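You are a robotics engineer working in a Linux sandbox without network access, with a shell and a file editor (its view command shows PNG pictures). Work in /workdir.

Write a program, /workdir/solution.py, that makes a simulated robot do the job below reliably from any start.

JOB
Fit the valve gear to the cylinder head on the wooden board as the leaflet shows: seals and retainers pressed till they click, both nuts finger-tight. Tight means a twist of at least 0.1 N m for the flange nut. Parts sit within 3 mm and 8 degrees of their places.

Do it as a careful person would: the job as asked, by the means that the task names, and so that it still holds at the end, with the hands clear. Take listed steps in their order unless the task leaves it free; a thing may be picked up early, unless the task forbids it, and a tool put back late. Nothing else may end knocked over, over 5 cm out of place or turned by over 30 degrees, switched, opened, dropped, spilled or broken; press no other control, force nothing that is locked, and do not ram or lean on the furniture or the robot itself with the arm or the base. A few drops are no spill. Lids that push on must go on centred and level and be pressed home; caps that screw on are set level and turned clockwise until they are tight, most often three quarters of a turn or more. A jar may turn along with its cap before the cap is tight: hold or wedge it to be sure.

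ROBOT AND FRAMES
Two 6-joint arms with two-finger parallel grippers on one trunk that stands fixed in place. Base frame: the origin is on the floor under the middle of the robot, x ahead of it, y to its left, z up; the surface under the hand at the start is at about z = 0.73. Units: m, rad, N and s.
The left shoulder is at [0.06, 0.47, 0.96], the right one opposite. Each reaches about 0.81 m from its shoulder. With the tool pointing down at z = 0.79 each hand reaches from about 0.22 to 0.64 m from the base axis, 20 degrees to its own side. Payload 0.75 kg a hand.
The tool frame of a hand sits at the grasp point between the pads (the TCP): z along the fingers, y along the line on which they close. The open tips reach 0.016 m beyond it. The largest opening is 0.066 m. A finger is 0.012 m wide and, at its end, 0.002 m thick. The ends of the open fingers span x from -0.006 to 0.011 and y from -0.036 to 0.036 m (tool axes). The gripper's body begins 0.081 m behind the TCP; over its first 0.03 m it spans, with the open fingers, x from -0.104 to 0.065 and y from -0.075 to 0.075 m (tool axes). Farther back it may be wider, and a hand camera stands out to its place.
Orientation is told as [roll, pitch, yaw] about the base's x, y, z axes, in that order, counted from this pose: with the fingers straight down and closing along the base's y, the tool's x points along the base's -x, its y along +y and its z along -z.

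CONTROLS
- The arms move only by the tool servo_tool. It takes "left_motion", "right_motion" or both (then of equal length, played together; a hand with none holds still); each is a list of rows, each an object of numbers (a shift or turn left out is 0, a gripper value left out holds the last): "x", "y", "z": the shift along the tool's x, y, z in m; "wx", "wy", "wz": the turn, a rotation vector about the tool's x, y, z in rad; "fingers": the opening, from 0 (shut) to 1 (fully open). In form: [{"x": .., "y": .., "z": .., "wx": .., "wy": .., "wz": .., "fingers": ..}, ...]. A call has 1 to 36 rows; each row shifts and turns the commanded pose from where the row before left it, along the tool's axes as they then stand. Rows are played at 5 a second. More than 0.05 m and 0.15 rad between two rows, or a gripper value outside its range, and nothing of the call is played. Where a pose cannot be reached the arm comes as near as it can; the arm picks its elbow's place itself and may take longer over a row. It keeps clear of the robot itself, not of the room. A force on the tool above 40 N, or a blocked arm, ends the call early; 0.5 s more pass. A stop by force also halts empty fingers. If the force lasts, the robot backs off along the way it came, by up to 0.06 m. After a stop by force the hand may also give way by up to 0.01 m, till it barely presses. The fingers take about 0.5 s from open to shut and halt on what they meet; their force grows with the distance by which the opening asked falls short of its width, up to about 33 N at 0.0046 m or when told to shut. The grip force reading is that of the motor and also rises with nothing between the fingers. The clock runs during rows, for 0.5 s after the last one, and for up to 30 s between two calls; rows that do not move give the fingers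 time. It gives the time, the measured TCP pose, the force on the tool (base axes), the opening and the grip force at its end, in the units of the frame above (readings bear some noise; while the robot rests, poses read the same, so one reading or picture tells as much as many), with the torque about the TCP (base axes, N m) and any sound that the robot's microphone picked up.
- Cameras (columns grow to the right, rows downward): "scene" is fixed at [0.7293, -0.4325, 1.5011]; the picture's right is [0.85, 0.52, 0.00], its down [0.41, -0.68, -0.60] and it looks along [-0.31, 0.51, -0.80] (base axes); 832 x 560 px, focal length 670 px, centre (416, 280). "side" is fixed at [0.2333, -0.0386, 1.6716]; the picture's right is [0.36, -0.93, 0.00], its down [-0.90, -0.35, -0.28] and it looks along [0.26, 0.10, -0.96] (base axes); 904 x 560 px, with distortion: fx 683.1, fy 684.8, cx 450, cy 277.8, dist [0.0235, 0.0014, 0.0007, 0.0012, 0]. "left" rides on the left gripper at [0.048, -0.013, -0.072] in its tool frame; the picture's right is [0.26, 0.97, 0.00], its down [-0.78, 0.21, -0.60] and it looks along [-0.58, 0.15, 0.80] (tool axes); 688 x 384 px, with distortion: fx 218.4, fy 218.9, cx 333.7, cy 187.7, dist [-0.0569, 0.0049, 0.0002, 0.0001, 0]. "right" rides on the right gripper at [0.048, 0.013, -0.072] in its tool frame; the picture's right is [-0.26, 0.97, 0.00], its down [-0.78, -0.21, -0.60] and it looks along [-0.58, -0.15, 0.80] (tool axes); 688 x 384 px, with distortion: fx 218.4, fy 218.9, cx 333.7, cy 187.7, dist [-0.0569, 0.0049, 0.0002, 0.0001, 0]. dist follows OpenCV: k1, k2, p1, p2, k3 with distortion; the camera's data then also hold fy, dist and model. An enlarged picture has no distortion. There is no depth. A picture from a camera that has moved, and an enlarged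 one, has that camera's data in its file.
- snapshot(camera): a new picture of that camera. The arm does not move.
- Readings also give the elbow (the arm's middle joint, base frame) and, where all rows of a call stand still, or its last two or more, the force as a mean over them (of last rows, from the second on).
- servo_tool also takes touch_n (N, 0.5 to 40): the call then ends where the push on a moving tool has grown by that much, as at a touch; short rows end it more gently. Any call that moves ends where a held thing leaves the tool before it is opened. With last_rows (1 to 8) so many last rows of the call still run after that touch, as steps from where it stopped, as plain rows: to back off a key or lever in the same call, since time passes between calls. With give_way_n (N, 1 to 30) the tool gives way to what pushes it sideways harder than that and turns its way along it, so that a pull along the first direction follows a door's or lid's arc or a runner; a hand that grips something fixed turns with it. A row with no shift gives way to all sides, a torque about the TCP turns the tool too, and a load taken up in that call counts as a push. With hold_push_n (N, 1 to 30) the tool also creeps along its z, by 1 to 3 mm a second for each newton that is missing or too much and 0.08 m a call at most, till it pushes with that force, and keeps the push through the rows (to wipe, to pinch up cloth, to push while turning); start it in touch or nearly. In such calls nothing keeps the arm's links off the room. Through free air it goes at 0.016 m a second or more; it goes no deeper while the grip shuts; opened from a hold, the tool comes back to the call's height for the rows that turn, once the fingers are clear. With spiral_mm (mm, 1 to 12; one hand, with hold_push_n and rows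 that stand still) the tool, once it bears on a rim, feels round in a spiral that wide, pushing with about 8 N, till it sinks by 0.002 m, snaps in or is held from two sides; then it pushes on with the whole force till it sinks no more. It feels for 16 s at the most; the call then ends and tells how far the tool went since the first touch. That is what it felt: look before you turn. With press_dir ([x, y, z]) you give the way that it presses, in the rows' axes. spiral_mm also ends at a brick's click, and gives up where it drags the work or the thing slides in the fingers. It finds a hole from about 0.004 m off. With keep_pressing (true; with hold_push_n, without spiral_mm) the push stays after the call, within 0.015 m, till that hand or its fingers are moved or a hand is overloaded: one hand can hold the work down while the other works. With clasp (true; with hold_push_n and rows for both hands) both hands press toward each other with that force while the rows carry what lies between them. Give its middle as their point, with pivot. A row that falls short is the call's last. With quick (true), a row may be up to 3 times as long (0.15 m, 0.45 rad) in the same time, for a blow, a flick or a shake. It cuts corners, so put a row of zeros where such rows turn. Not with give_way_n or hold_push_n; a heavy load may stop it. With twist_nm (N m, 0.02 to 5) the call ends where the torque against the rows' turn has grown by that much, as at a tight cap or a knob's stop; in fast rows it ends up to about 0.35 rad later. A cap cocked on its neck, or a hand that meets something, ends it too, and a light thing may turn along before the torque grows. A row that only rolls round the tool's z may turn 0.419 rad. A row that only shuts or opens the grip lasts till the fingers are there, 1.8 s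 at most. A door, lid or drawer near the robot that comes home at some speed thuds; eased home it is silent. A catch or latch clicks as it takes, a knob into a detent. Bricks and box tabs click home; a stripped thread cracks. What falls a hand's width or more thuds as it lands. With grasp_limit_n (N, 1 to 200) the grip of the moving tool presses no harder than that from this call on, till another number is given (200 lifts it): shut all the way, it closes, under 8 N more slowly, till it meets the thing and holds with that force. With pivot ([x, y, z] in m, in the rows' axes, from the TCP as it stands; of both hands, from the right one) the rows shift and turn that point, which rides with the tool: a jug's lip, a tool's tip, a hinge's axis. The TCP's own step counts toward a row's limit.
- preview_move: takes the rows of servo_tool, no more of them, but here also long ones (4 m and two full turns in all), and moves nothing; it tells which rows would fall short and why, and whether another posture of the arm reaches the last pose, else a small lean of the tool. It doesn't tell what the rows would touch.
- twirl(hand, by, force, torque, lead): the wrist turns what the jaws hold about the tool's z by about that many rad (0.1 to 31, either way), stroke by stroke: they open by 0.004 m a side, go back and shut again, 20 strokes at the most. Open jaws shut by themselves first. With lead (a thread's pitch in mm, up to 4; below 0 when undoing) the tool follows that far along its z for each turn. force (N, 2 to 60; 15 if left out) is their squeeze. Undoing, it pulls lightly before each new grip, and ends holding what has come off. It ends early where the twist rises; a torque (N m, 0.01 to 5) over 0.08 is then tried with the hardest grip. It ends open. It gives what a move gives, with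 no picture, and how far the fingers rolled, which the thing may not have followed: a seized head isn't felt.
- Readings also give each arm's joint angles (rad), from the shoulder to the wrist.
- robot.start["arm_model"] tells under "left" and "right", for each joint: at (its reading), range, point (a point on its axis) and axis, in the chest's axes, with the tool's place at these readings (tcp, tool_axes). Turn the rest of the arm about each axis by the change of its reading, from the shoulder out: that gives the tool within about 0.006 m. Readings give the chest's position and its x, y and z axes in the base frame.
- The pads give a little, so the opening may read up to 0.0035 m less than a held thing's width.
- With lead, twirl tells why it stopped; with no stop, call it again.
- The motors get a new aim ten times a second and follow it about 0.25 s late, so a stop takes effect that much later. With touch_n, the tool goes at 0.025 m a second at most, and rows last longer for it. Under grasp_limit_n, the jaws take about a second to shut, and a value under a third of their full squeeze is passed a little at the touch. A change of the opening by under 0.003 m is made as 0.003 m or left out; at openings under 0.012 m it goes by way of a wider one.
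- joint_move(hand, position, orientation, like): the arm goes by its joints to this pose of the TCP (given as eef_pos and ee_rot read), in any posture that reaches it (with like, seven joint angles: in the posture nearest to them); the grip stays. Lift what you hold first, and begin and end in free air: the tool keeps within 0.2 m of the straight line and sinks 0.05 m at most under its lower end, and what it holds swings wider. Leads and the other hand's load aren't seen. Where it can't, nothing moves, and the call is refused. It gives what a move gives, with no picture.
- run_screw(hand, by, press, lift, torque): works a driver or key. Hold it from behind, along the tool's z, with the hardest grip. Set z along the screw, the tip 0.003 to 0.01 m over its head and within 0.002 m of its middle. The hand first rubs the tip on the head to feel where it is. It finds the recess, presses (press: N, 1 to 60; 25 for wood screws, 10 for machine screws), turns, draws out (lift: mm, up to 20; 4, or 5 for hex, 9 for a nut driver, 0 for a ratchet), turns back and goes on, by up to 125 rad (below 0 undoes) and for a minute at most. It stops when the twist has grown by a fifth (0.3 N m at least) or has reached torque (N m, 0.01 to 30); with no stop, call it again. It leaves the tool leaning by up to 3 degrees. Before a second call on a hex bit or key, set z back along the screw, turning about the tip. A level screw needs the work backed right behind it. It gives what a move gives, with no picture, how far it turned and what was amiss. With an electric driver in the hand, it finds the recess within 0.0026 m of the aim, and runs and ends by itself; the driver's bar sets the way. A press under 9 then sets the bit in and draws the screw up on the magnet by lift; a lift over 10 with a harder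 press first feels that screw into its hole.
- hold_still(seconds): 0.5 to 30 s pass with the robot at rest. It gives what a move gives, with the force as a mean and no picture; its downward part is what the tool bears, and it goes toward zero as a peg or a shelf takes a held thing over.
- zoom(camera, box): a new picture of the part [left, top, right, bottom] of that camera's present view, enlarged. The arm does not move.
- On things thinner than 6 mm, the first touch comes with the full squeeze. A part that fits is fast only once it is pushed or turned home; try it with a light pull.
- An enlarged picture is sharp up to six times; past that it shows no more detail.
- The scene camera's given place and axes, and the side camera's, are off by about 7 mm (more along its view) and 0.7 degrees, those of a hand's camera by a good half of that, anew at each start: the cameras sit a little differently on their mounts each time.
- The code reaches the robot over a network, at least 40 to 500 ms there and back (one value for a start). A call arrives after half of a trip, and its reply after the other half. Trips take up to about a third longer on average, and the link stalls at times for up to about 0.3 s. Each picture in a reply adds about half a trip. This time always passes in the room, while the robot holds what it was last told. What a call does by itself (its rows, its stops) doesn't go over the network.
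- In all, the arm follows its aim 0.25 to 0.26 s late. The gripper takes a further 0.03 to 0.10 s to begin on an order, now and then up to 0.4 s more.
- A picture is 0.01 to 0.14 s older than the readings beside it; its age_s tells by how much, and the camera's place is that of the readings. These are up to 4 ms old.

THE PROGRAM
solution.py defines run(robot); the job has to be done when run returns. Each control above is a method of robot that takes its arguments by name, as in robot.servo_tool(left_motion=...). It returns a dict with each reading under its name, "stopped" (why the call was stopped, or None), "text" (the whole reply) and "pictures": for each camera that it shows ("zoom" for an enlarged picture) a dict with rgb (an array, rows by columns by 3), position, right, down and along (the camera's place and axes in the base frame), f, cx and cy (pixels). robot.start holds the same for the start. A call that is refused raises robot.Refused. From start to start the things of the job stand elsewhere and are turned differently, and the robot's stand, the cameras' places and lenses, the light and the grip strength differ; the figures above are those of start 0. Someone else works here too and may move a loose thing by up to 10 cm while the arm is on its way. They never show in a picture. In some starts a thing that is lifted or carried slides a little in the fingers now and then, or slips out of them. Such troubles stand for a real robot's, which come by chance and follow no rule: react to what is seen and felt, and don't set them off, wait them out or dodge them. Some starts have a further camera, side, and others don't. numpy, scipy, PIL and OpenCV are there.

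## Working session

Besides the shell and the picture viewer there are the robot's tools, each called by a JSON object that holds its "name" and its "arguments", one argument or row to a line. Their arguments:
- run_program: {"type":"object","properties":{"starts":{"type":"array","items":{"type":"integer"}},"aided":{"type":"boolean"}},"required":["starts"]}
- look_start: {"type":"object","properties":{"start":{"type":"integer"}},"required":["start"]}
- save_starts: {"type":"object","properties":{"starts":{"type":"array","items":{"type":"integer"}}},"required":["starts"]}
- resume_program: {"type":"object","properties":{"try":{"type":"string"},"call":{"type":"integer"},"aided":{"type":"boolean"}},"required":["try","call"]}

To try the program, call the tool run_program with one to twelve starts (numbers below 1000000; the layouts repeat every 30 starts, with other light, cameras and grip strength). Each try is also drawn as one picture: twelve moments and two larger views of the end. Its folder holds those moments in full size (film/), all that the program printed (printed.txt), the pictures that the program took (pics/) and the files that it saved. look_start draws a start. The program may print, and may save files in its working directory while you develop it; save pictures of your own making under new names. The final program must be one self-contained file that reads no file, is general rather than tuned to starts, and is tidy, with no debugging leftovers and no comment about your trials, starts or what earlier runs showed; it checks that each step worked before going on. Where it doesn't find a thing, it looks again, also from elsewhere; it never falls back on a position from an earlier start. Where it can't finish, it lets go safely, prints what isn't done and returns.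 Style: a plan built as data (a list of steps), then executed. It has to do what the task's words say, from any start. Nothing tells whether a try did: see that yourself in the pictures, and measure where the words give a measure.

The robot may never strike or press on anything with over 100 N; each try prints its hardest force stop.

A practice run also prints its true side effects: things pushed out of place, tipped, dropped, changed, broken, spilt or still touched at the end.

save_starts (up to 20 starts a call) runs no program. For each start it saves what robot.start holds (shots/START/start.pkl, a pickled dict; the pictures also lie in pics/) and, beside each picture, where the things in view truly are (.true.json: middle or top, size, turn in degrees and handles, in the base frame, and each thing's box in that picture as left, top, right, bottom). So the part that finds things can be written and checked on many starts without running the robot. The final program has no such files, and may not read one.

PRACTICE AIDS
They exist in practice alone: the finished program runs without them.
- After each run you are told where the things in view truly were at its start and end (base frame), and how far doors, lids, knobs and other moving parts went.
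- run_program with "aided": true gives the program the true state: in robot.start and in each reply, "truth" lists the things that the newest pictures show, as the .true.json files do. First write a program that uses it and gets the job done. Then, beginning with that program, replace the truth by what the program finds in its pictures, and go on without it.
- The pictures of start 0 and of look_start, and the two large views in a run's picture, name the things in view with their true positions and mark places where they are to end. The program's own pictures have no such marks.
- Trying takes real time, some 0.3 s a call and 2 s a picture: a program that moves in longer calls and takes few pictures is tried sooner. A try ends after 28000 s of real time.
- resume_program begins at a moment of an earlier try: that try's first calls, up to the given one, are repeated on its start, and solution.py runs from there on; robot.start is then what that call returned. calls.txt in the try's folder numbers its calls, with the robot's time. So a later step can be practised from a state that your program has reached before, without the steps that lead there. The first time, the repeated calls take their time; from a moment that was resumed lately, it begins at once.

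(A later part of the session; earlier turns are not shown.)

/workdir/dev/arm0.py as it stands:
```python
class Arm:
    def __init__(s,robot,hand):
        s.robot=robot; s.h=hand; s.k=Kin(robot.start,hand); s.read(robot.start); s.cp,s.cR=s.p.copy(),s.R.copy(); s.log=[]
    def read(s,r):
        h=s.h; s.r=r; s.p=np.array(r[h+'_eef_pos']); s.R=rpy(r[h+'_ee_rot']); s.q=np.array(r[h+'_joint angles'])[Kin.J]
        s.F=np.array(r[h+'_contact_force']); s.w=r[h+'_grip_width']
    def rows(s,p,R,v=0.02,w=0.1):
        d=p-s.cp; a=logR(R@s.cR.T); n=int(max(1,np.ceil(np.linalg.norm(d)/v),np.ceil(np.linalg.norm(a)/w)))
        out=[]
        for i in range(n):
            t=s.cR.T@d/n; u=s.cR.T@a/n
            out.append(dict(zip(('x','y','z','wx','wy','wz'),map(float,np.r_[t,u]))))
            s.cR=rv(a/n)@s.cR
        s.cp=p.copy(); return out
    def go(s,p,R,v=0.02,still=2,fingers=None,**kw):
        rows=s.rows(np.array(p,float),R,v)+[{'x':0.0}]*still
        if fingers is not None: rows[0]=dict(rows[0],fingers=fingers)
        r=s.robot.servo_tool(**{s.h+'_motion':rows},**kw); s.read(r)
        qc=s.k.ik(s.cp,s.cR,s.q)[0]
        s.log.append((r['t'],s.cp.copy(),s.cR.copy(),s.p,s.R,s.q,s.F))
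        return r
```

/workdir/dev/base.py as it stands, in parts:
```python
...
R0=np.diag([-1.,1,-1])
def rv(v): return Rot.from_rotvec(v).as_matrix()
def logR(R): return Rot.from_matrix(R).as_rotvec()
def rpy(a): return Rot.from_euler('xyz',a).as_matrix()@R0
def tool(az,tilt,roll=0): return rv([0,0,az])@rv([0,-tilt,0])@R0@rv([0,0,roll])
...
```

```bash
cd /workdir; cat > dev/mont.py <<'E'
import sys,cv2,numpy as np
out,cols,w=sys.argv[1],int(sys.argv[2]),int(sys.argv[3]); fs=sys.argv[4:]
g=1.0
if fs[0].startswith('g='): g=float(fs[0][2:]); fs=fs[1:]
ims=[]
for f in fs:
    im=cv2.imread(f); im=cv2.resize(im,(w,int(im.shape[0]*w/im.shape[1])),interpolation=cv2.INTER_AREA)
    if g!=1: im=(255*(im/255.)**g).astype(np.uint8)
    cv2.putText(im,f.split('/')[-1][:-4],(3,14),0,0.45,(0,255,255),1); ims.append(im)
h=max(i.shape[0] for i in ims); ims=[np.pad(i,((0,h-i.shape[0]),(0,0),(0,0))) for i in ims]
while len(ims)%cols: ims.append(ims[0]*0)
cv2.imwrite(out,np.vstack([np.hstack(ims[i:i+cols]) for i in range(0,len(ims),cols)]))
E
p=runs/006_start0/pics; python3 dev/mont.py v/a.png 2 832 g=0.5 $p/{004,006,009,013}_zoom.png;  python3 dev/mont.py v/b.png 2 688 $p/{010,014,019,023,026,030,035,038}_zoom.png
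```

```text
(no output)
```

View /workdir/v/a.png

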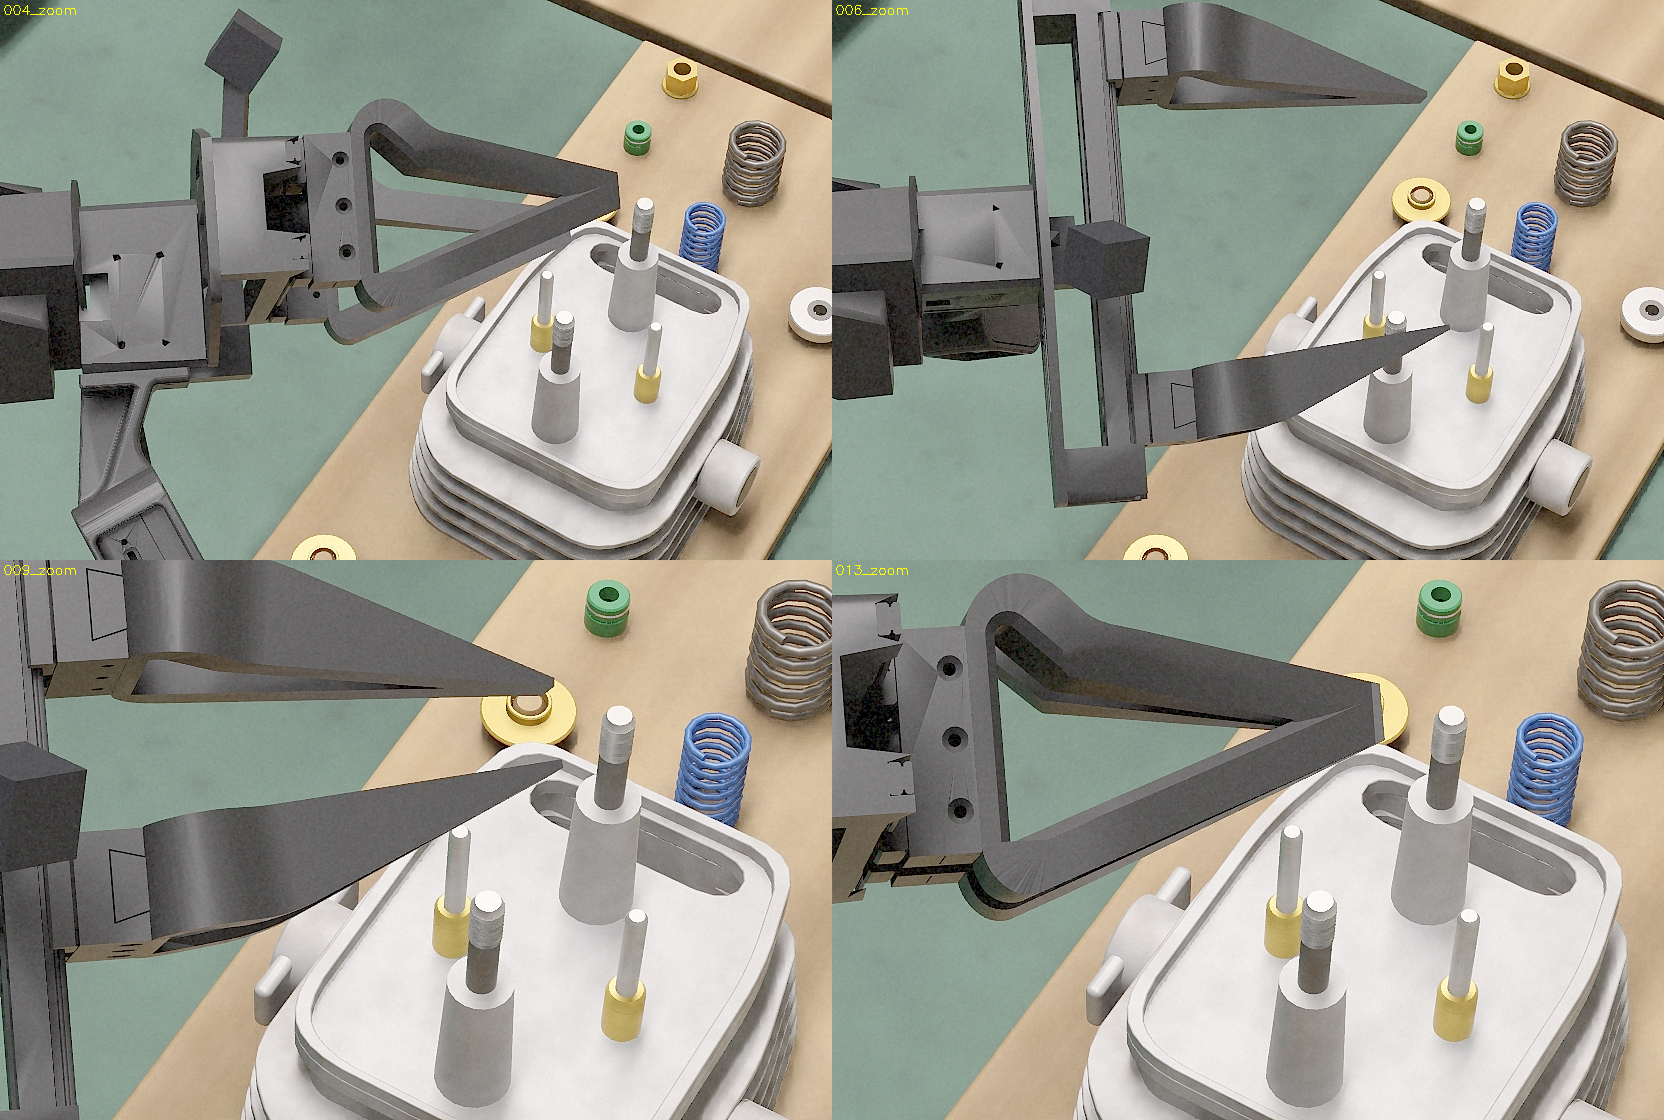

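View /workdir/v/b.png

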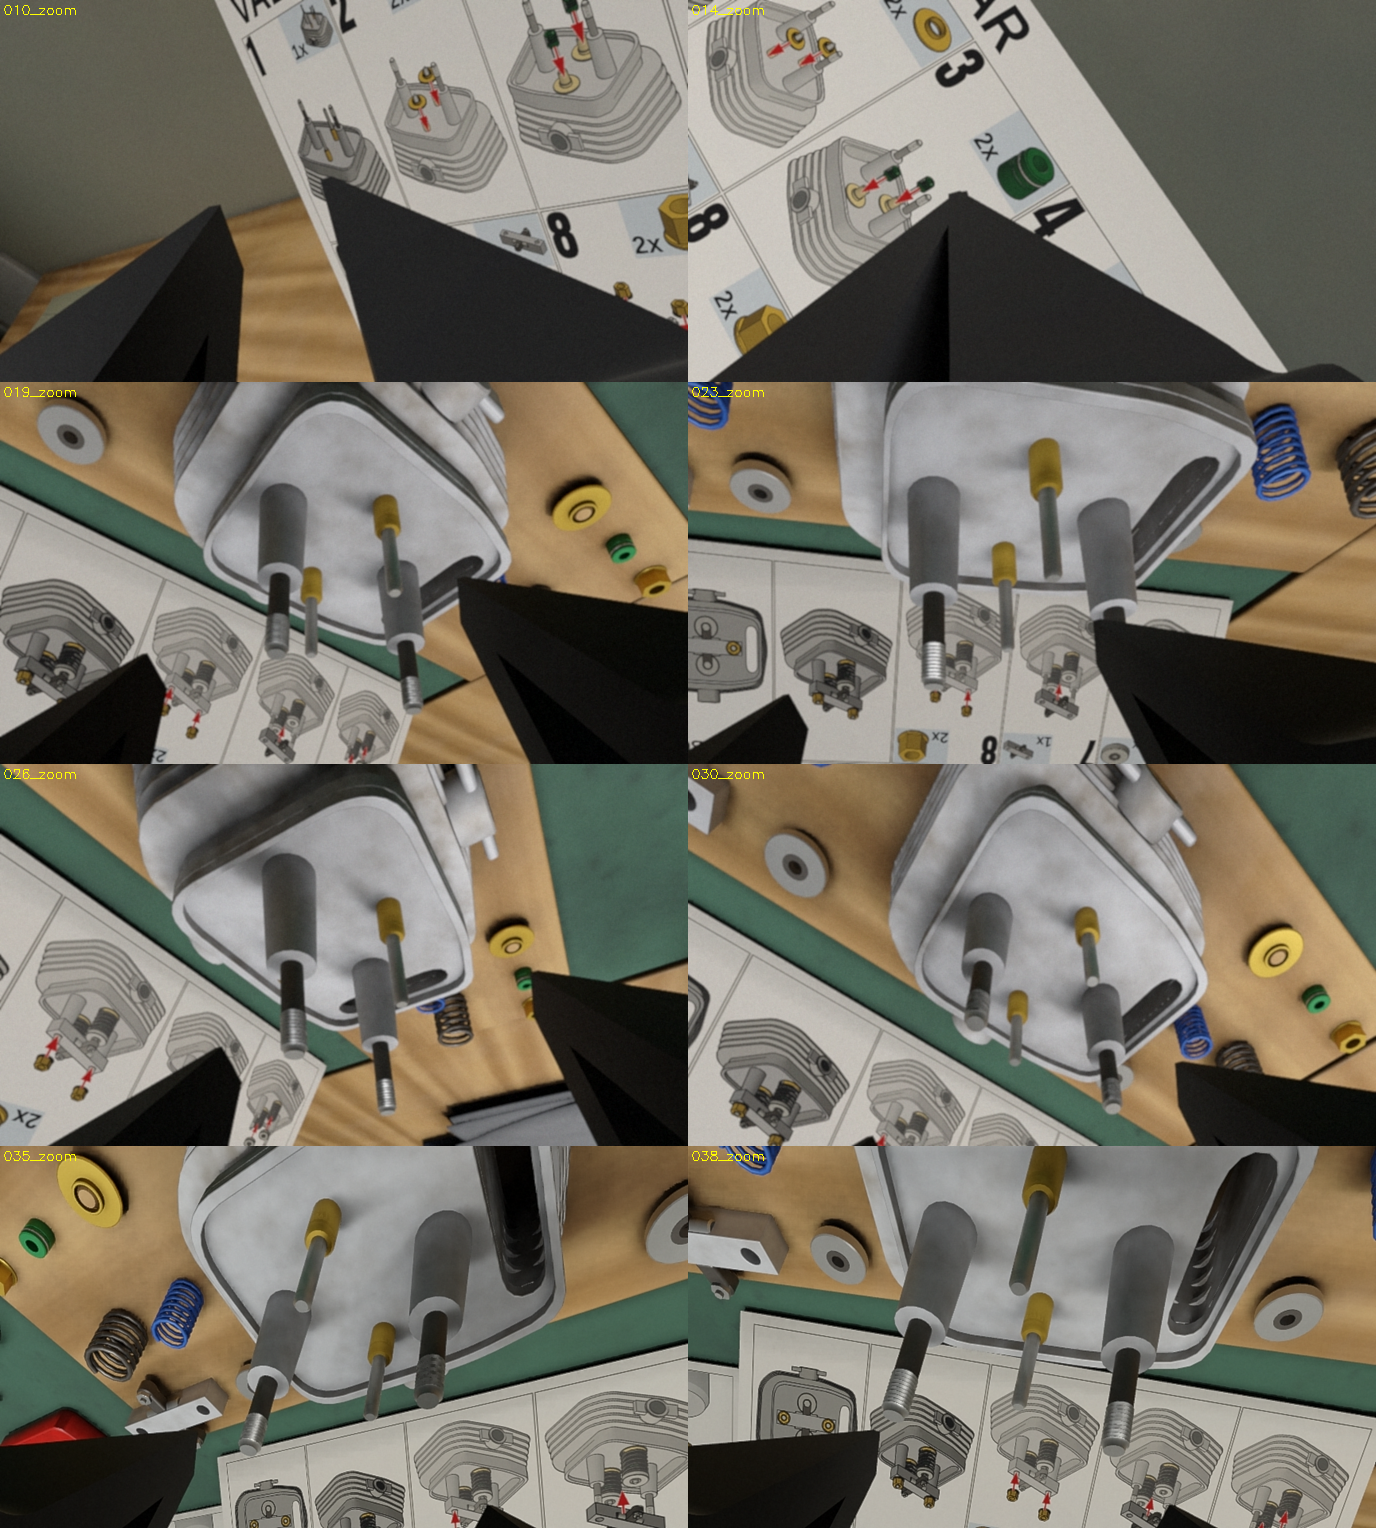

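```bash
cd /workdir; cat > dev/vis0.py <<'E'
import numpy as np, cv2, json
from scipy import ndimage
from base import *
class View:
    def __init__(s,pic):
        s.rgb=pic['rgb']; s.f=float(pic['f']); s.c=np.array([pic['cx'],pic['cy']],float)
        u,_,v=np.linalg.svd(np.c_[pic['right'],pic['down'],pic['along']]); s.R=u@v; s.p=np.array(pic['position'],float)
        s.R0,s.p0=s.R.copy(),s.p.copy()
        s.img=s.rgb.astype(np.float32); s._g={}
    def project(s,P):
        d=(P-s.p)@s.R; return s.c+s.f*d[...,:2]/d[...,2:]-0.5
    def ray(s,u):
        u=np.atleast_2d(u); return np.c_[(u+0.5-s.c)/s.f,np.ones(len(u))]@s.R.T
    def on_plane(s,u,z):
        d=s.ray(u); return s.p+d*((z-s.p[2])/d[:,2])[:,None]
    def grad(s,sig):
        if sig not in s._g:
            b=cv2.GaussianBlur(s.img,(0,0),sig)
            s._g[sig]=(cv2.Sobel(b,-1,1,0,ksize=1)/2,cv2.Sobel(b,-1,0,1,ksize=1)/2)
        return s._g[sig]
    def profile(s,u,n,L,sig=1.0,step=0.5):
        o=np.arange(-L,L+1e-6,step); gx,gy=s.grad(sig); t=np.c_[-n[:,1],n[:,0]]; G=0
        for a in (-2,0,2):
            m=(u[:,None]+a*t[:,None]+o[None,:,None]*n[:,None]).astype(np.float32)
            G=G+cv2.remap(gx,m,None,cv2.INTER_LINEAR)*n[:,0,None,None]+cv2.remap(gy,m,None,cv2.INTER_LINEAR)*n[:,1,None,None]
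        return o,np.linalg.norm(G,axis=2)/3
    def match(s,u,n,L,sig=1.0):
        o,g=s.profile(u,n,L,sig)
        pk=(g[:,1:-1]>=g[:,:-2])&(g[:,1:-1]>g[:,2:])
        sc=np.where(pk,g[:,1:-1]/(g[:,1:-1]+6),0)*np.exp(-0.5*(o[1:-1]/(L*.6))**2)
        i=sc.argmax(1)+1; k=np.arange(len(u)); a,b,c=g[k,i-1],g[k,i],g[k,i+1]
        d=o[i]+0.5*0.5*(a-c)/np.minimum(a-2*b+c,-1e-6)
        ok=(sc.max(1)>0)&(b>2.5)
        return np.where(ok,d,0),np.where(ok,b/(b+6),0)
def load(f):
    p=json.load(open(f+'.json')); p['rgb']=cv2.imread(f+'.png')[...,::-1].copy(); return View(p)
def hidden(P,C,solids,eps=1e-4):
    """solids: rows x,y,r0,z0,r1,z1 (upright frusta)"""
    S=np.asarray(solids)[None]; D=(C-P)[:,None]; P=P[:,None]
    x,y,r0,z0,r1,z1=[S[...,i] for i in range(6)]
    dz=np.where(np.abs(D[...,2])<1e-9,1e-9,D[...,2])
    ta,tb=(z0+eps-P[...,2])/dz,(z1-eps-P[...,2])/dz
    lo,hi=np.maximum(np.minimum(ta,tb),0),np.minimum(np.maximum(ta,tb),1)
    k=(r1-r0)/(z1-z0); a=r0-eps+k*(P[...,2]-z0); b=k*dz
    px,py=P[...,0]-x,P[...,1]-y
    A=D[...,0]**2+D[...,1]**2-b*b; B=px*D[...,0]+py*D[...,1]-a*b; Cc=px*px+py*py-a*a
    f=lambda t:A*t*t+2*B*t+Cc
    m=np.minimum(np.minimum(f(lo),f(hi)),f(np.clip(-B/np.where(A>1e-12,A,1e-12),lo,np.maximum(hi,lo))))
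    return ((hi>lo)&(m<0)).any(1)
def circle(x,y,r,z,n):
    a=(np.arange(n)+.5)*2*np.pi/n; c,s=np.cos(a),np.sin(a)
    return np.c_[x+r*c,y+r*s,z+0*a],np.c_[-s,c,0*a]
def limbs(C,x,y,r0,z0,r1,z1,n):
    k=(r1-r0)/(z1-z0); rho=np.hypot(C[0]-x,C[1]-y); phi=np.arctan2(C[1]-y,C[0]-x)
    h=np.arccos(np.clip((r0+k*(C[2]-z0))/rho,-1,1)); t=(np.arange(n)+.5)/n; P=[];T=[]
    for a in (phi+h,phi-h):
        r=r0+t*(r1-r0); P.append(np.c_[x+r*np.cos(a),y+r*np.sin(a),z0+t*(z1-z0)]); T.append(np.tile([k*np.cos(a),k*np.sin(a),1],(n,1)))
    return np.vstack(P),np.vstack(T)
def normals(v,P,T):
    u=v.project(P); t=v.project(P+1e-5*T)-u; t/=np.linalg.norm(t,axis=1)[:,None]+1e-12
    return u,np.c_[-t[:,1],t[:,0]]
def inside(v,u,m=4):
    h,w=v.rgb.shape[:2]; return (u[:,0]>m)&(u[:,0]<w-m)&(u[:,1]>m)&(u[:,1]<h-m)
def draw(v,P,scale=1,im=None,col=(0,0,255)):
    if im is None: im=cv2.resize(v.rgb[...,::-1],None,fx=scale,fy=scale,interpolation=cv2.INTER_CUBIC)
    for u in (v.project(P)+.5)*scale-.5:
        if np.abs(u).max()<5000: cv2.circle(im,(int(round(u[0]*8)),int(round(u[1]*8))),7,col,-1,cv2.LINE_AA,3)
    return im
E
cat > dev/t1.py <<'E'
from vis0 import *
import os; os.chdir('/workdir')
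a=load('runs/003_start0/pics/003_zoom');b=load('runs/003_start0/pics/004_zoom')
# rectified views at rim height
out=[]
for v in (a,b):
    z=0.800; xs=0.5383-np.arange(-480,480)*1.25e-4; ys=0.018-np.arange(-560,560)*1.25e-4
    P=np.stack(np.broadcast_arrays(xs[:,None],ys[None],z),-1)
    out.append(cv2.remap(v.rgb[...,::-1].copy(),v.project(P).astype(np.float32),None,cv2.INTER_CUBIC))
im=out[0]
for k in range(-70,71,10):
    cv2.line(im,(560+k*8,0),(560+k*8,960),(0,200,0),1); cv2.putText(im,str(-k),(562+k*8,12),0,.4,(0,255,255))
    cv2.line(im,(0,480+k*8),(1120,480+k*8),(0,200,0),1); cv2.putText(im,str(-k),(0,478+k*8),0,.4,(0,255,255))
cv2.imwrite('v/a.png',im)
cv2.imwrite('v/b.png',cv2.resize(b.rgb[30:360,290:620,::-1],None,fx=3,fy=3,interpolation=cv2.INTER_CUBIC))
E
python3 dev/t1.py
```

```text
(no output)
```

View /workdir/v/a.png

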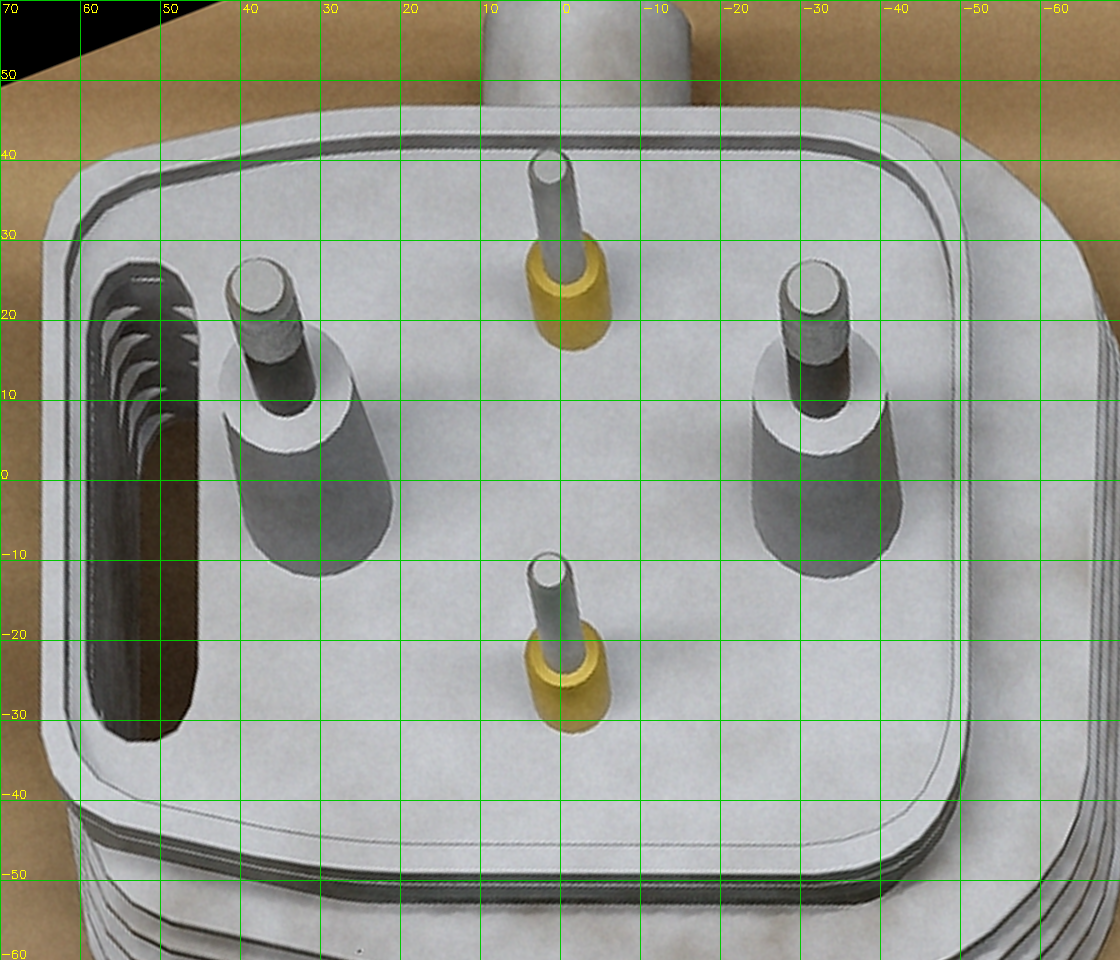

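View /workdir/v/b.png

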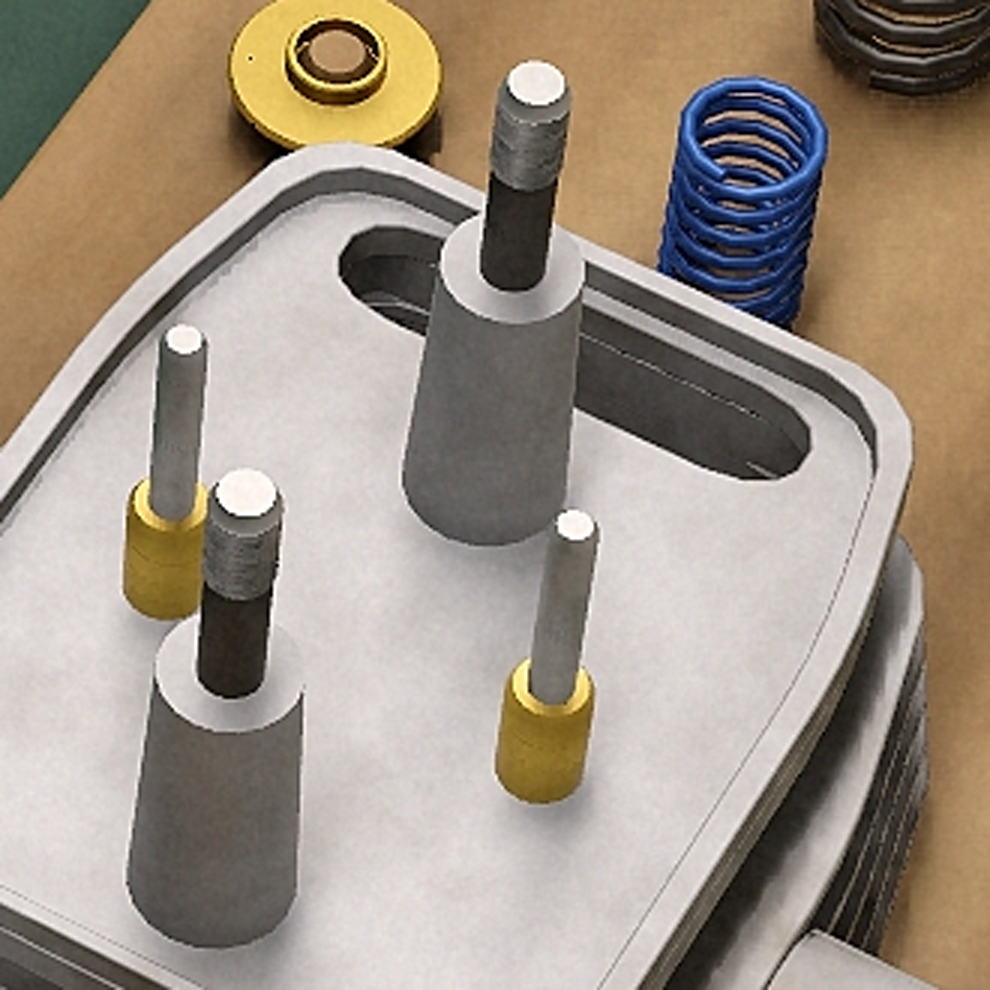

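```bash
cd /workdir; cat >> dev/vis0.py <<'E'
def polyline(V,z,step):
    V=np.asarray(V,float); P=[];T=[]
    for a,b,n in zip(V[:-1],V[1:],step):
        t=(np.arange(n)+.5)/n; P.append(np.c_[a+t[:,None]*(b-a),z+0*t]); T.append(np.tile(np.r_[(b-a)/np.linalg.norm(b-a),0],(n,1)))
    return np.vstack(P),np.vstack(T)
def field(v,k,sig=1.0):
    b=cv2.GaussianBlur(cv2.resize(v.img,None,fx=1/k,fy=1/k,interpolation=cv2.INTER_AREA),(0,0),0.6)
    gx,gy=cv2.Sobel(b,-1,1,0)/8,cv2.Sobel(b,-1,0,1)/8
    A,B,m=(gx*gx-gy*gy).sum(2),(2*gx*gy).sum(2),(gx*gx+gy*gy).sum(2)
    return cv2.GaussianBlur(np.dstack([A,B])/(m+100)[...,None],(0,0),sig)
def shift_scores(F,u,n,span):
    pad=span+1; h,w=F.shape[:2]; u=np.rint(u).astype(int)
    ok=(u[:,0]>=0)&(u[:,0]<w)&(u[:,1]>=0)&(u[:,1]<h); K=np.zeros((h,w,2),np.float32)
    np.add.at(K,(u[ok,1],u[ok,0]),np.c_[n[:,0]**2-n[:,1]**2,2*n[:,0]*n[:,1]][ok])
    return cv2.matchTemplate(cv2.copyMakeBorder(F,span,span,span,span,0),K,cv2.TM_CCORR)/len(u)
def move_cam(v,x):
    v.p=v.p+x[:3]; v.R=rv(x[3:])@v.R
def jac_pt(v,P,n):
    d=(P-v.p)@v.R; g=np.c_[n,-(n*d[:,:2]).sum(1)/d[:,2]]*(v.f/d[:,2])[:,None]; return g@v.R.T
def refine(v,edges,Ls=(10,7,5,3,2,2),sp=0.01,sr=0.05):
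    for L in Ls:
        P,T=edges(v.p); u,n=normals(v,P,T); ok=inside(v,u); P,u,n=P[ok],u[ok],n[ok]
        if len(P)<20: return 0,0
        d,w=v.match(u,n,L,1.0 if L<6 else 1.5); g=jac_pt(v,P,n); J=-np.c_[g,np.cross(P-v.p,g)]; x=np.zeros(6)
        for c in (L*.7,L*.45,L*.3,L*.25):
            W=w/(1+((d-J@x)/c)**2)**2; x=np.linalg.solve(J.T@(W[:,None]*J)+np.diag([(c/sp)**2]*3+[(c/sr)**2]*3),J.T@(W*d))
        move_cam(v,x)
    r=d-J@x; return (w*np.exp(-r*r/2)).sum()/len(ok),np.sqrt((W*r*r).sum()/W.sum())
def search(v,edges,centre,dp=0.012,ang=0.16,top=5):
    k=max(1.,v.f*0.0012/np.linalg.norm(v.p-centre)); F=field(v,k); span=int(v.f*ang/k); p0,R0_=v.p.copy(),v.R.copy(); c=[]
    for o in np.array(np.meshgrid(*[(-1,0,1)]*3)).reshape(3,-1).T*dp:
        p=p0+o; a,b=centre-p0,centre-p; a/=np.linalg.norm(a); b/=np.linalg.norm(b); P,T=edges(p)
        for roll in (-.07,0,.07):
            v.p,v.R=p,rv(b*roll)@rv(np.cross(a,b))@R0_; u,n=normals(v,P,T); S=shift_scores(F,(u+.5)/k-.5,n,span)
            j,i=np.unravel_index(S.argmax(),S.shape); d=v.ray(v.project(centre)+k*np.array([i-span,j-span]))[0]; d/=np.linalg.norm(d)
            c.append((S.max(),p,rv(np.cross(d,b))@v.R))
    c.sort(key=lambda t:-t[0]); res=[]
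    for s,v.p,v.R in c[:top]:
        q=refine(v,edges,(14,10,10,7,7,5,3,2,2)); res.append((q,s,v.p,v.R))
    q,s,v.p,v.R=max(res,key=lambda t:t[0]); return q,s,[round(r[0][0],2) for r in res]
E
cat > dev/headm.py <<'E'
from vis0 import *
H0=dict(sx=24,sy=32,gr=5.2,gh=14,gc=1.0,gcz=1.2,sr=2.7,sh=46,sc=.7,scz=1.2,p0=10,p1=8.3,ph=39,tr=3.8,th=4.2,tz=61,tt=73,tc=1.1,tcz=2,rh=4,rw=3.3,ly=52.8,lw=7,ll=23,
 y0=-50.3,x1=28,x2=35,y2=-48.9,x3=41.5,y3=-44.5,x4=46.3,y4=-37.5,x5=48,y5=-30,y6=20,x7=47,y7=29,x8=42.5,y8=52,x9=39.5,y9=60,x10=35,y10=63.7,x11=29,y11=65.5)
def rim(m):
    V=np.array([(0,m['y0']),(m['x1'],m['y0']),(m['x2'],m['y2']),(m['x3'],m['y3']),(m['x4'],m['y4']),(m['x5'],m['y5']),(m['x5'],m['y6']),(m['x7'],m['y7']),(m['x8'],m['y8']),(m['x9'],m['y9']),(m['x10'],m['y10']),(m['x11'],m['y11']),(0,m['y11'])])
    return np.vstack([V,V[::-1][1:]*[-1,1]])
RN=[9,3,3,3,3,16,3,8,3,2,2,9]; RN=RN+RN[::-1]
def head_edges(m,C,keep=None):
    m={k:v*1e-3 for k,v in m.items()}; E=[];S=[]
    for x in (-m['sx'],m['sx']):
        s=[(x,0,m['gr'],0,m['gr'],m['gh']-m['gcz']),(x,0,m['gr'],m['gh']-m['gcz'],m['gr']-m['gc'],m['gh']),(x,0,m['sr'],m['gh'],m['sr'],m['sh']-m['scz']),(x,0,m['sr'],m['sh']-m['scz'],m['sr']-m['sc'],m['sh'])]; S+=s
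        E+=[limbs(C,*s[0],6),limbs(C,*s[2],12),circle(x,0,m['gr'],0,16),circle(x,0,m['gr']-m['gc'],m['gh'],16),circle(x,0,m['sr'],m['gh'],10),circle(x,0,m['sr']-m['sc'],m['sh'],10)]
    for y in (-m['sy'],m['sy']):
        s=[(0,y,m['p0'],0,m['p1'],m['ph']),(0,y,m['tr'],m['ph'],m['tr'],m['tz']),(0,y,m['th'],m['tz'],m['th'],m['tt']-m['tcz']),(0,y,m['th'],m['tt']-m['tcz'],m['th']-m['tc'],m['tt'])]; S+=s
        E+=[limbs(C,*s[0],14),limbs(C,*s[1],10),limbs(C,*s[2],4),circle(0,y,m['p0'],0,24),circle(0,y,m['p1'],m['ph'],24),circle(0,y,m['tr'],m['ph'],12),circle(0,y,m['th'],m['tz'],12),circle(0,y,m['th']-m['tc'],m['tt'],12)]
    P,T=polyline(rim(m),m['rh'],RN); N=np.c_[-T[:,1],T[:,0],0*T[:,0]]; E+=[(P,T),(P+N*m['rw'],T)]
    a=np.linspace(-np.pi/2,np.pi/2,7); V=np.c_[m['ll']+m['lw']*np.cos(a),m['lw']*np.sin(a)]; V=np.vstack([V,-V,V[:1]])+[0,m['ly']]
    Ps,Ts=polyline(V,0,[1]*6+[12]+[1]*6+[12]); E+=[(P+N*m['rw']-[0,0,m['rh']],T),(Ps,Ts)]
    ok=np.ones(sum(len(e[0]) for e in E),bool); k=len(Ps)
    ok[-k-len(P):-k]=((C-P)*N).sum(1)>0.25*np.linalg.norm(C-P,axis=1)
    P=np.vstack([e[0] for e in E]);T=np.vstack([e[1] for e in E])
    if keep is None: keep=ok&~hidden(P,C,S)
    return P[keep],T[keep],keep
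E
cat > dev/t2.py <<'E'
from headm import *
import os,time; os.chdir('/workdir')
O=np.array([.541,.016,.797])
fs=['runs/003_start0/pics/003_zoom','runs/003_start0/pics/004_zoom']+[f'runs/006_start0/pics/{i:03d}_zoom' for i in (19,23,26,30,35,38,42,45)]
ims=[];poses={}
for f in fs:
    v=load(f); v.p=v.p-O; v.p0=v.p.copy(); t=time.time(); ed=lambda C:head_edges(H0,C)[:2]
    far=np.linalg.norm(v.p)>.5
    print(f[-8:],search(v,ed,np.array([0,0,.02]),ang=.03 if far else .16),(v.p-v.p0)*1e3,np.degrees(logR(v.R@v.R0.T)),round(time.time()-t,1))
    cv2.imwrite(f'v/o{len(ims)}.png',draw(v,ed(v.p)[0])); ims.append(1); poses[f]=(v.p,v.R)
pickle.dump(poses,open('dev/poses.pkl','wb'))
E
python3 dev/t2.py; python3 dev/mont.py v/a.png 2 688 v/o{1,2,3,4,6,7}.png
```

```text
003_zoom ((np.float64(0.49096307050244725), np.float64(0.33057149629330096)), np.float32(0.5616802), [np.float64(0.49), np.float64(0.49), np.float64(0.49), np.float64(0.49), np.float64(0.49)]) [-5.9997 14.3824 -3.9409] [-1.0159 -0.6976 -0.0608] 0.8
004_zoom ((np.float64(0.5834510403866578), np.float64(0.3210210811684108)), np.float32(0.5835562), [np.float64(0.58), np.float64(0.58), np.float64(0.58), np.float64(0.58), np.float64(0.58)]) [6.2334 4.5021 0.3614] [-0.4517  0.283   0.2637] 0.7
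019_zoom ((np.float64(0.46875350957853024), np.float64(0.30056625935503506)), np.float32(0.40784034), [np.float64(0.47), np.float64(0.47), np.float64(0.47), np.float64(0.47), np.float64(0.47)]) [-3.043   3.0943 -7.4031] [-2.7957 -1.3569 -0.0152] 0.7
023_zoom ((np.float64(0.4213186930930875), np.float64(0.3203439901376511)), np.float32(0.38908672), [np.float64(0.42), np.float64(0.42), np.float64(0.42), np.float64(0.42), np.float64(0.42)]) [ 0.5477  6.297  -8.5658] [-2.1805 -2.3436 -0.6018] 0.7
026_zoom ((np.float64(0.5112526847433903), np.float64(0.33782098564765195)), np.float32(0.48724413), [np.float64(0.51), np.float64(0.51), np.float64(0.51), np.float64(0.51), np.float64(0.49)]) [-4.9228  2.657  -7.7377] [-2.7574 -0.6974  0.8272] 0.7
030_zoom ((np.float64(0.5325397697771379), np.float64(0.318039774745654)), np.float32(0.4780696), [np.float64(0.53), np.float64(0.53), np.float64(0.53), np.float64(0.52), np.float64(0.52)]) [ -6.785    1.5819 -10.5141] [-3.5275 -0.863  -1.3112] 0.8
035_zoom ((np.float64(0.4357612485388293), np.float64(0.336781138266202)), np.float32(0.44108298), [np.float64(0.44), np.float64(0.43), np.float64(0.43), np.float64(0.4), np.float64(0.35)]) [-2.1998  0.9477  0.2781] [-1.5359  0.7445  1.7711] 0.7
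038_zoom ((np.float64(0.4077032101508533), np.float64(0.3397485512201868)), np.float32(0.37102565), [np.float64(0.4), np.float64(0.37), np.float64(0.32), np.float64(0.35), np.float64(0.41)]) [-0.2195  1.8005 -2.6305] [-1.8791  0.5293  1.2086] 0.8
042_zoom ((np.float64(0.41619781052125443), np.float64(0.345441386389562)), np.float32(0.39416528), [np.float64(0.42), np.float64(0.41), np.float64(0.41), np.float64(0.42), np.float64(0.42)]) [-2.1564  4.8206  2.4234] [-1.6737  1.1465  2.2472] 0.7
045_zoom ((np.float64(0.3200489595839199), np.float64(0.3470400269807897)), np.float32(0.32620555), [np.float64(0.31), np.float64(0.32), np.float64(0.32), np.float64(0.31), np.float64(0.25)]) [ 0.5341 -0.2947  4.3607] [-1.2363  1.7811  1.0361] 0.7
```

View /workdir/v/a.png

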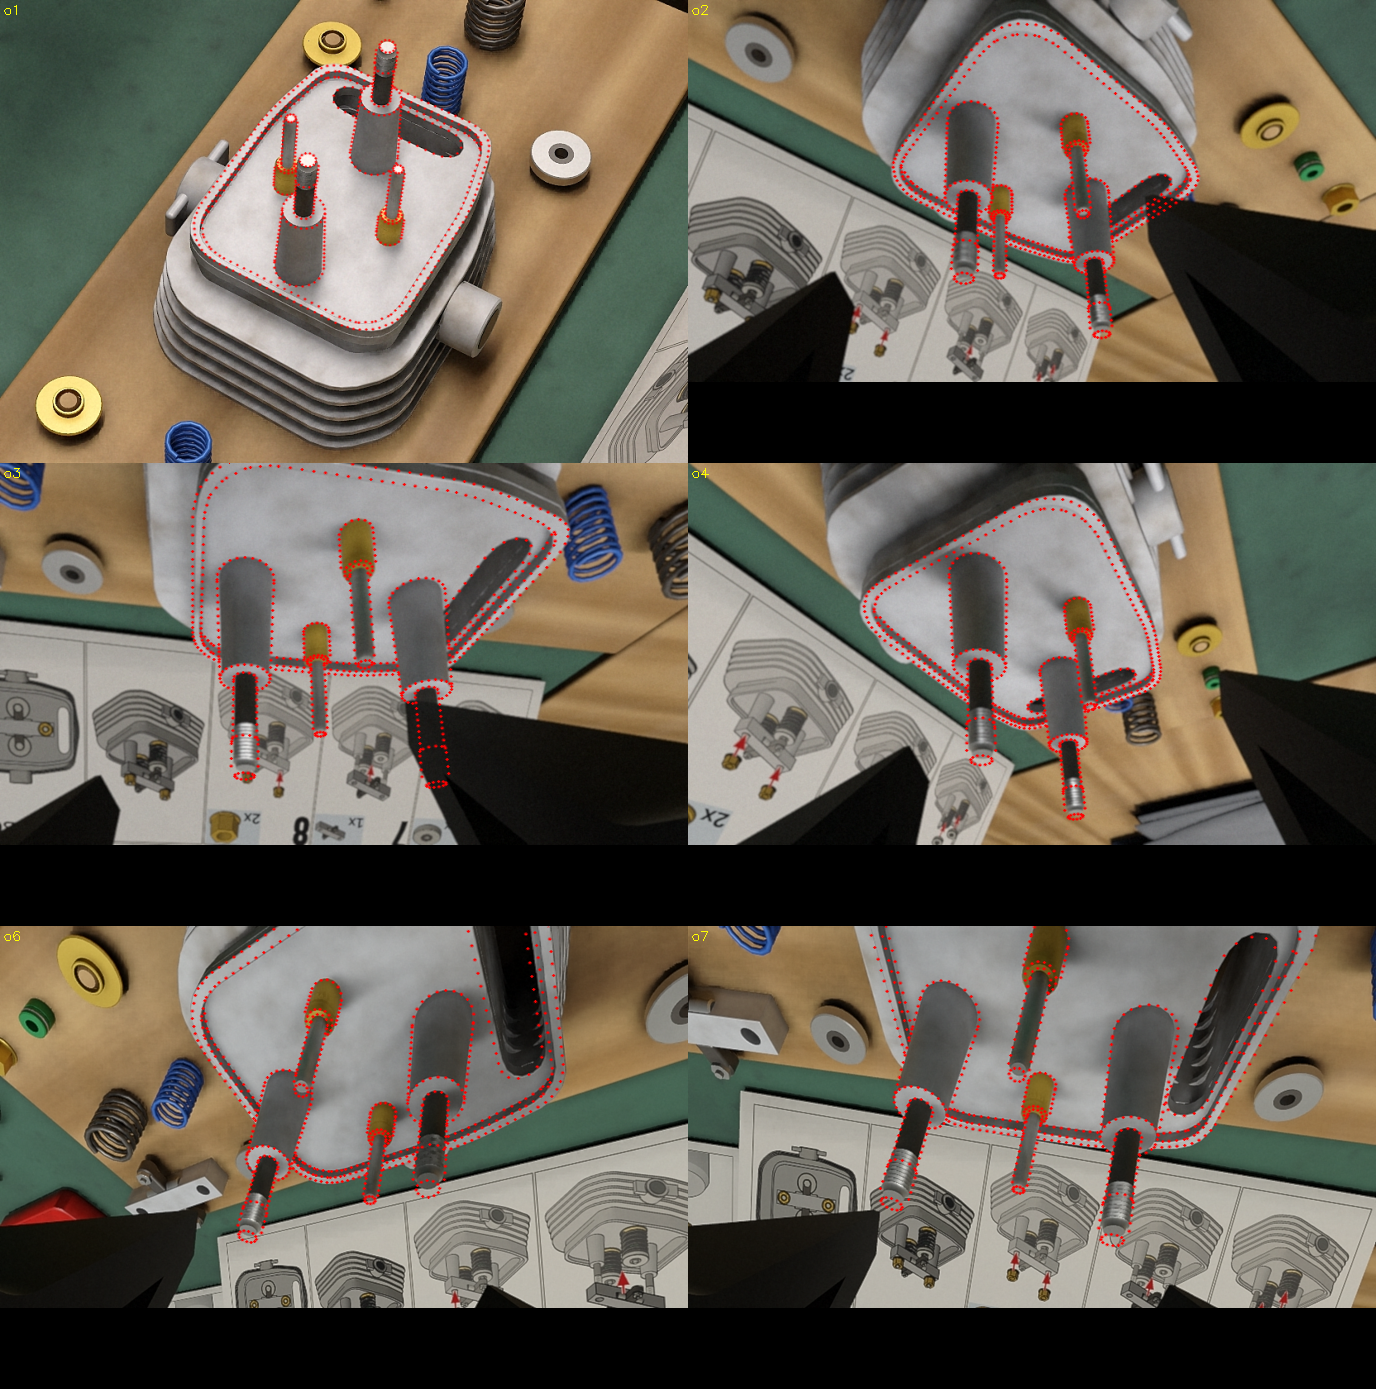

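```bash
cd /workdir; cat > dev/e3.py <<'E'
def proj(c,P):
    d=np.atleast_2d(P)-c['position']; x=d@c['right']/(d@c['along']); y=d@c['down']/(d@c['along'])
    if 'dist' in c:
        k=c['dist']; r=x*x+y*y; s=1+k[0]*r+k[1]*r*r; x,y=x*s,y*s
    return np.c_[c['cx']+c['f']*x,c['cy']+c.get('fy',c['f'])*y]
LOG=[]
def zm(robot,cam,P,half,A=None,tag=''):
    c=dict(robot.start['pictures'][cam])
    if A:
        R=A.R@rpy(robot.start[cam+'_ee_rot']).T
        c['position']=A.p+R@(c['position']-robot.start[cam+'_eef_pos'])
        for k in('right','down','along'): c[k]=R@c[k]
    u=proj(c,P)[0]; h,w=c['rgb'].shape[:2]; a=half*w/h
    u=np.clip(u,[a,half],[w-a,h-half])
    r=robot.zoom(camera=cam,box=[int(u[0]-a),int(u[1]-half),int(u[0]+a),int(u[1]+half)])
    LOG.append(dict(r=r,cam=cam,tag=tag,P=P,cmd=(A.cp.copy(),A.cR.copy()) if A else None))
def run(robot):
    L=Arm(robot,'left'); Rr=Arm(robot,'right'); rng=np.random.default_rng(1)
    H=np.array([.541,.016,.83])
    for A,sg in((Rr,-1),(L,1)): A.go([.28,.33*sg,1.0],tool(-sg*.5,.2))
    for c in ('scene','side'):
        zm(robot,c,H,55,tag='head')
        for P in ([.53,.16,.755],[.53,-.14,.755]): zm(robot,c,P,62,tag='parts')
    for A,sg in((Rr,-1),(L,1)):
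        A.go([.40,.2*sg,.98],tool(-sg*.7,.5))
        for az,d,zz,t in ((45,.03,.92,30),(15,.03,.91,40),(70,.035,.91,40),(53,-.015,.92,35),(45,0.0,.97,25),(30,.09,.90,15),(40,.12,.95,0),(60,.08,.88,30),(10,.08,.87,35)):
            a=-sg*np.radians(az); A.go(H*[1,1,0]-d*np.array([np.cos(a),np.sin(a),0])+[0,0,zz],tool(a,np.radians(t)))
            zm(robot,A.h,H,90,A,'head')
        a=-sg*.75; p0=H*[1,1,0]-.02*np.array([np.cos(a),np.sin(a),0])+[0,0,.925]; A.go(A.cp+[0,0,.06],A.cR); A.go(p0,tool(a,.55))
        side=np.array([-np.sin(a),np.cos(a),0]); fw=np.array([np.cos(a),np.sin(a),0])
        for o in [side*s for s in (.008,.004,.002,0,-.004,0,.002)]+[fw*s for s in (.008,.002,-.008)]:
            A.go(p0+o,A.cR); zm(robot,A.h,H,90,A,'step')
        for P in ([.479,.015+sg*.135,.75],[.536,.015+sg*.138,.76],[.479,.015+sg*.19,.75],[.597,.015+sg*.108,.75])+(([.595,-.168,.75],) if sg<0 else ()):
            P=np.array(P); a=np.arctan2(P[1]-sg*.47,P[0]-.06); A.go([P[0],P[1],.90],tool(a,.45))
            A.go(P*[1,1,0]+[0,0,.835]+.015*np.array([np.cos(a),np.sin(a),0]),tool(a,.45)); zm(robot,A.h,P,65,A,'part'); A.go(A.cp+[0,0,.06],A.cR)
        A.go([.40,.2*sg,.95],tool(-sg*.7,.1))
        for f in (1,.5,.2):
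            A.go(A.cp,A.cR,fingers=f,still=4); zm(robot,A.h,A.p+A.R[:,2]*.008,70,A,'finger')
        A.go([.28,.33*sg,1.0],tool(-sg*.5,.2),fingers=1)
    pickle.dump((robot.start,LOG),open('log.pkl','wb'))
E
cat dev/base.py dev/arm0.py dev/e3.py > solution.py
```

```text
(no output)
```

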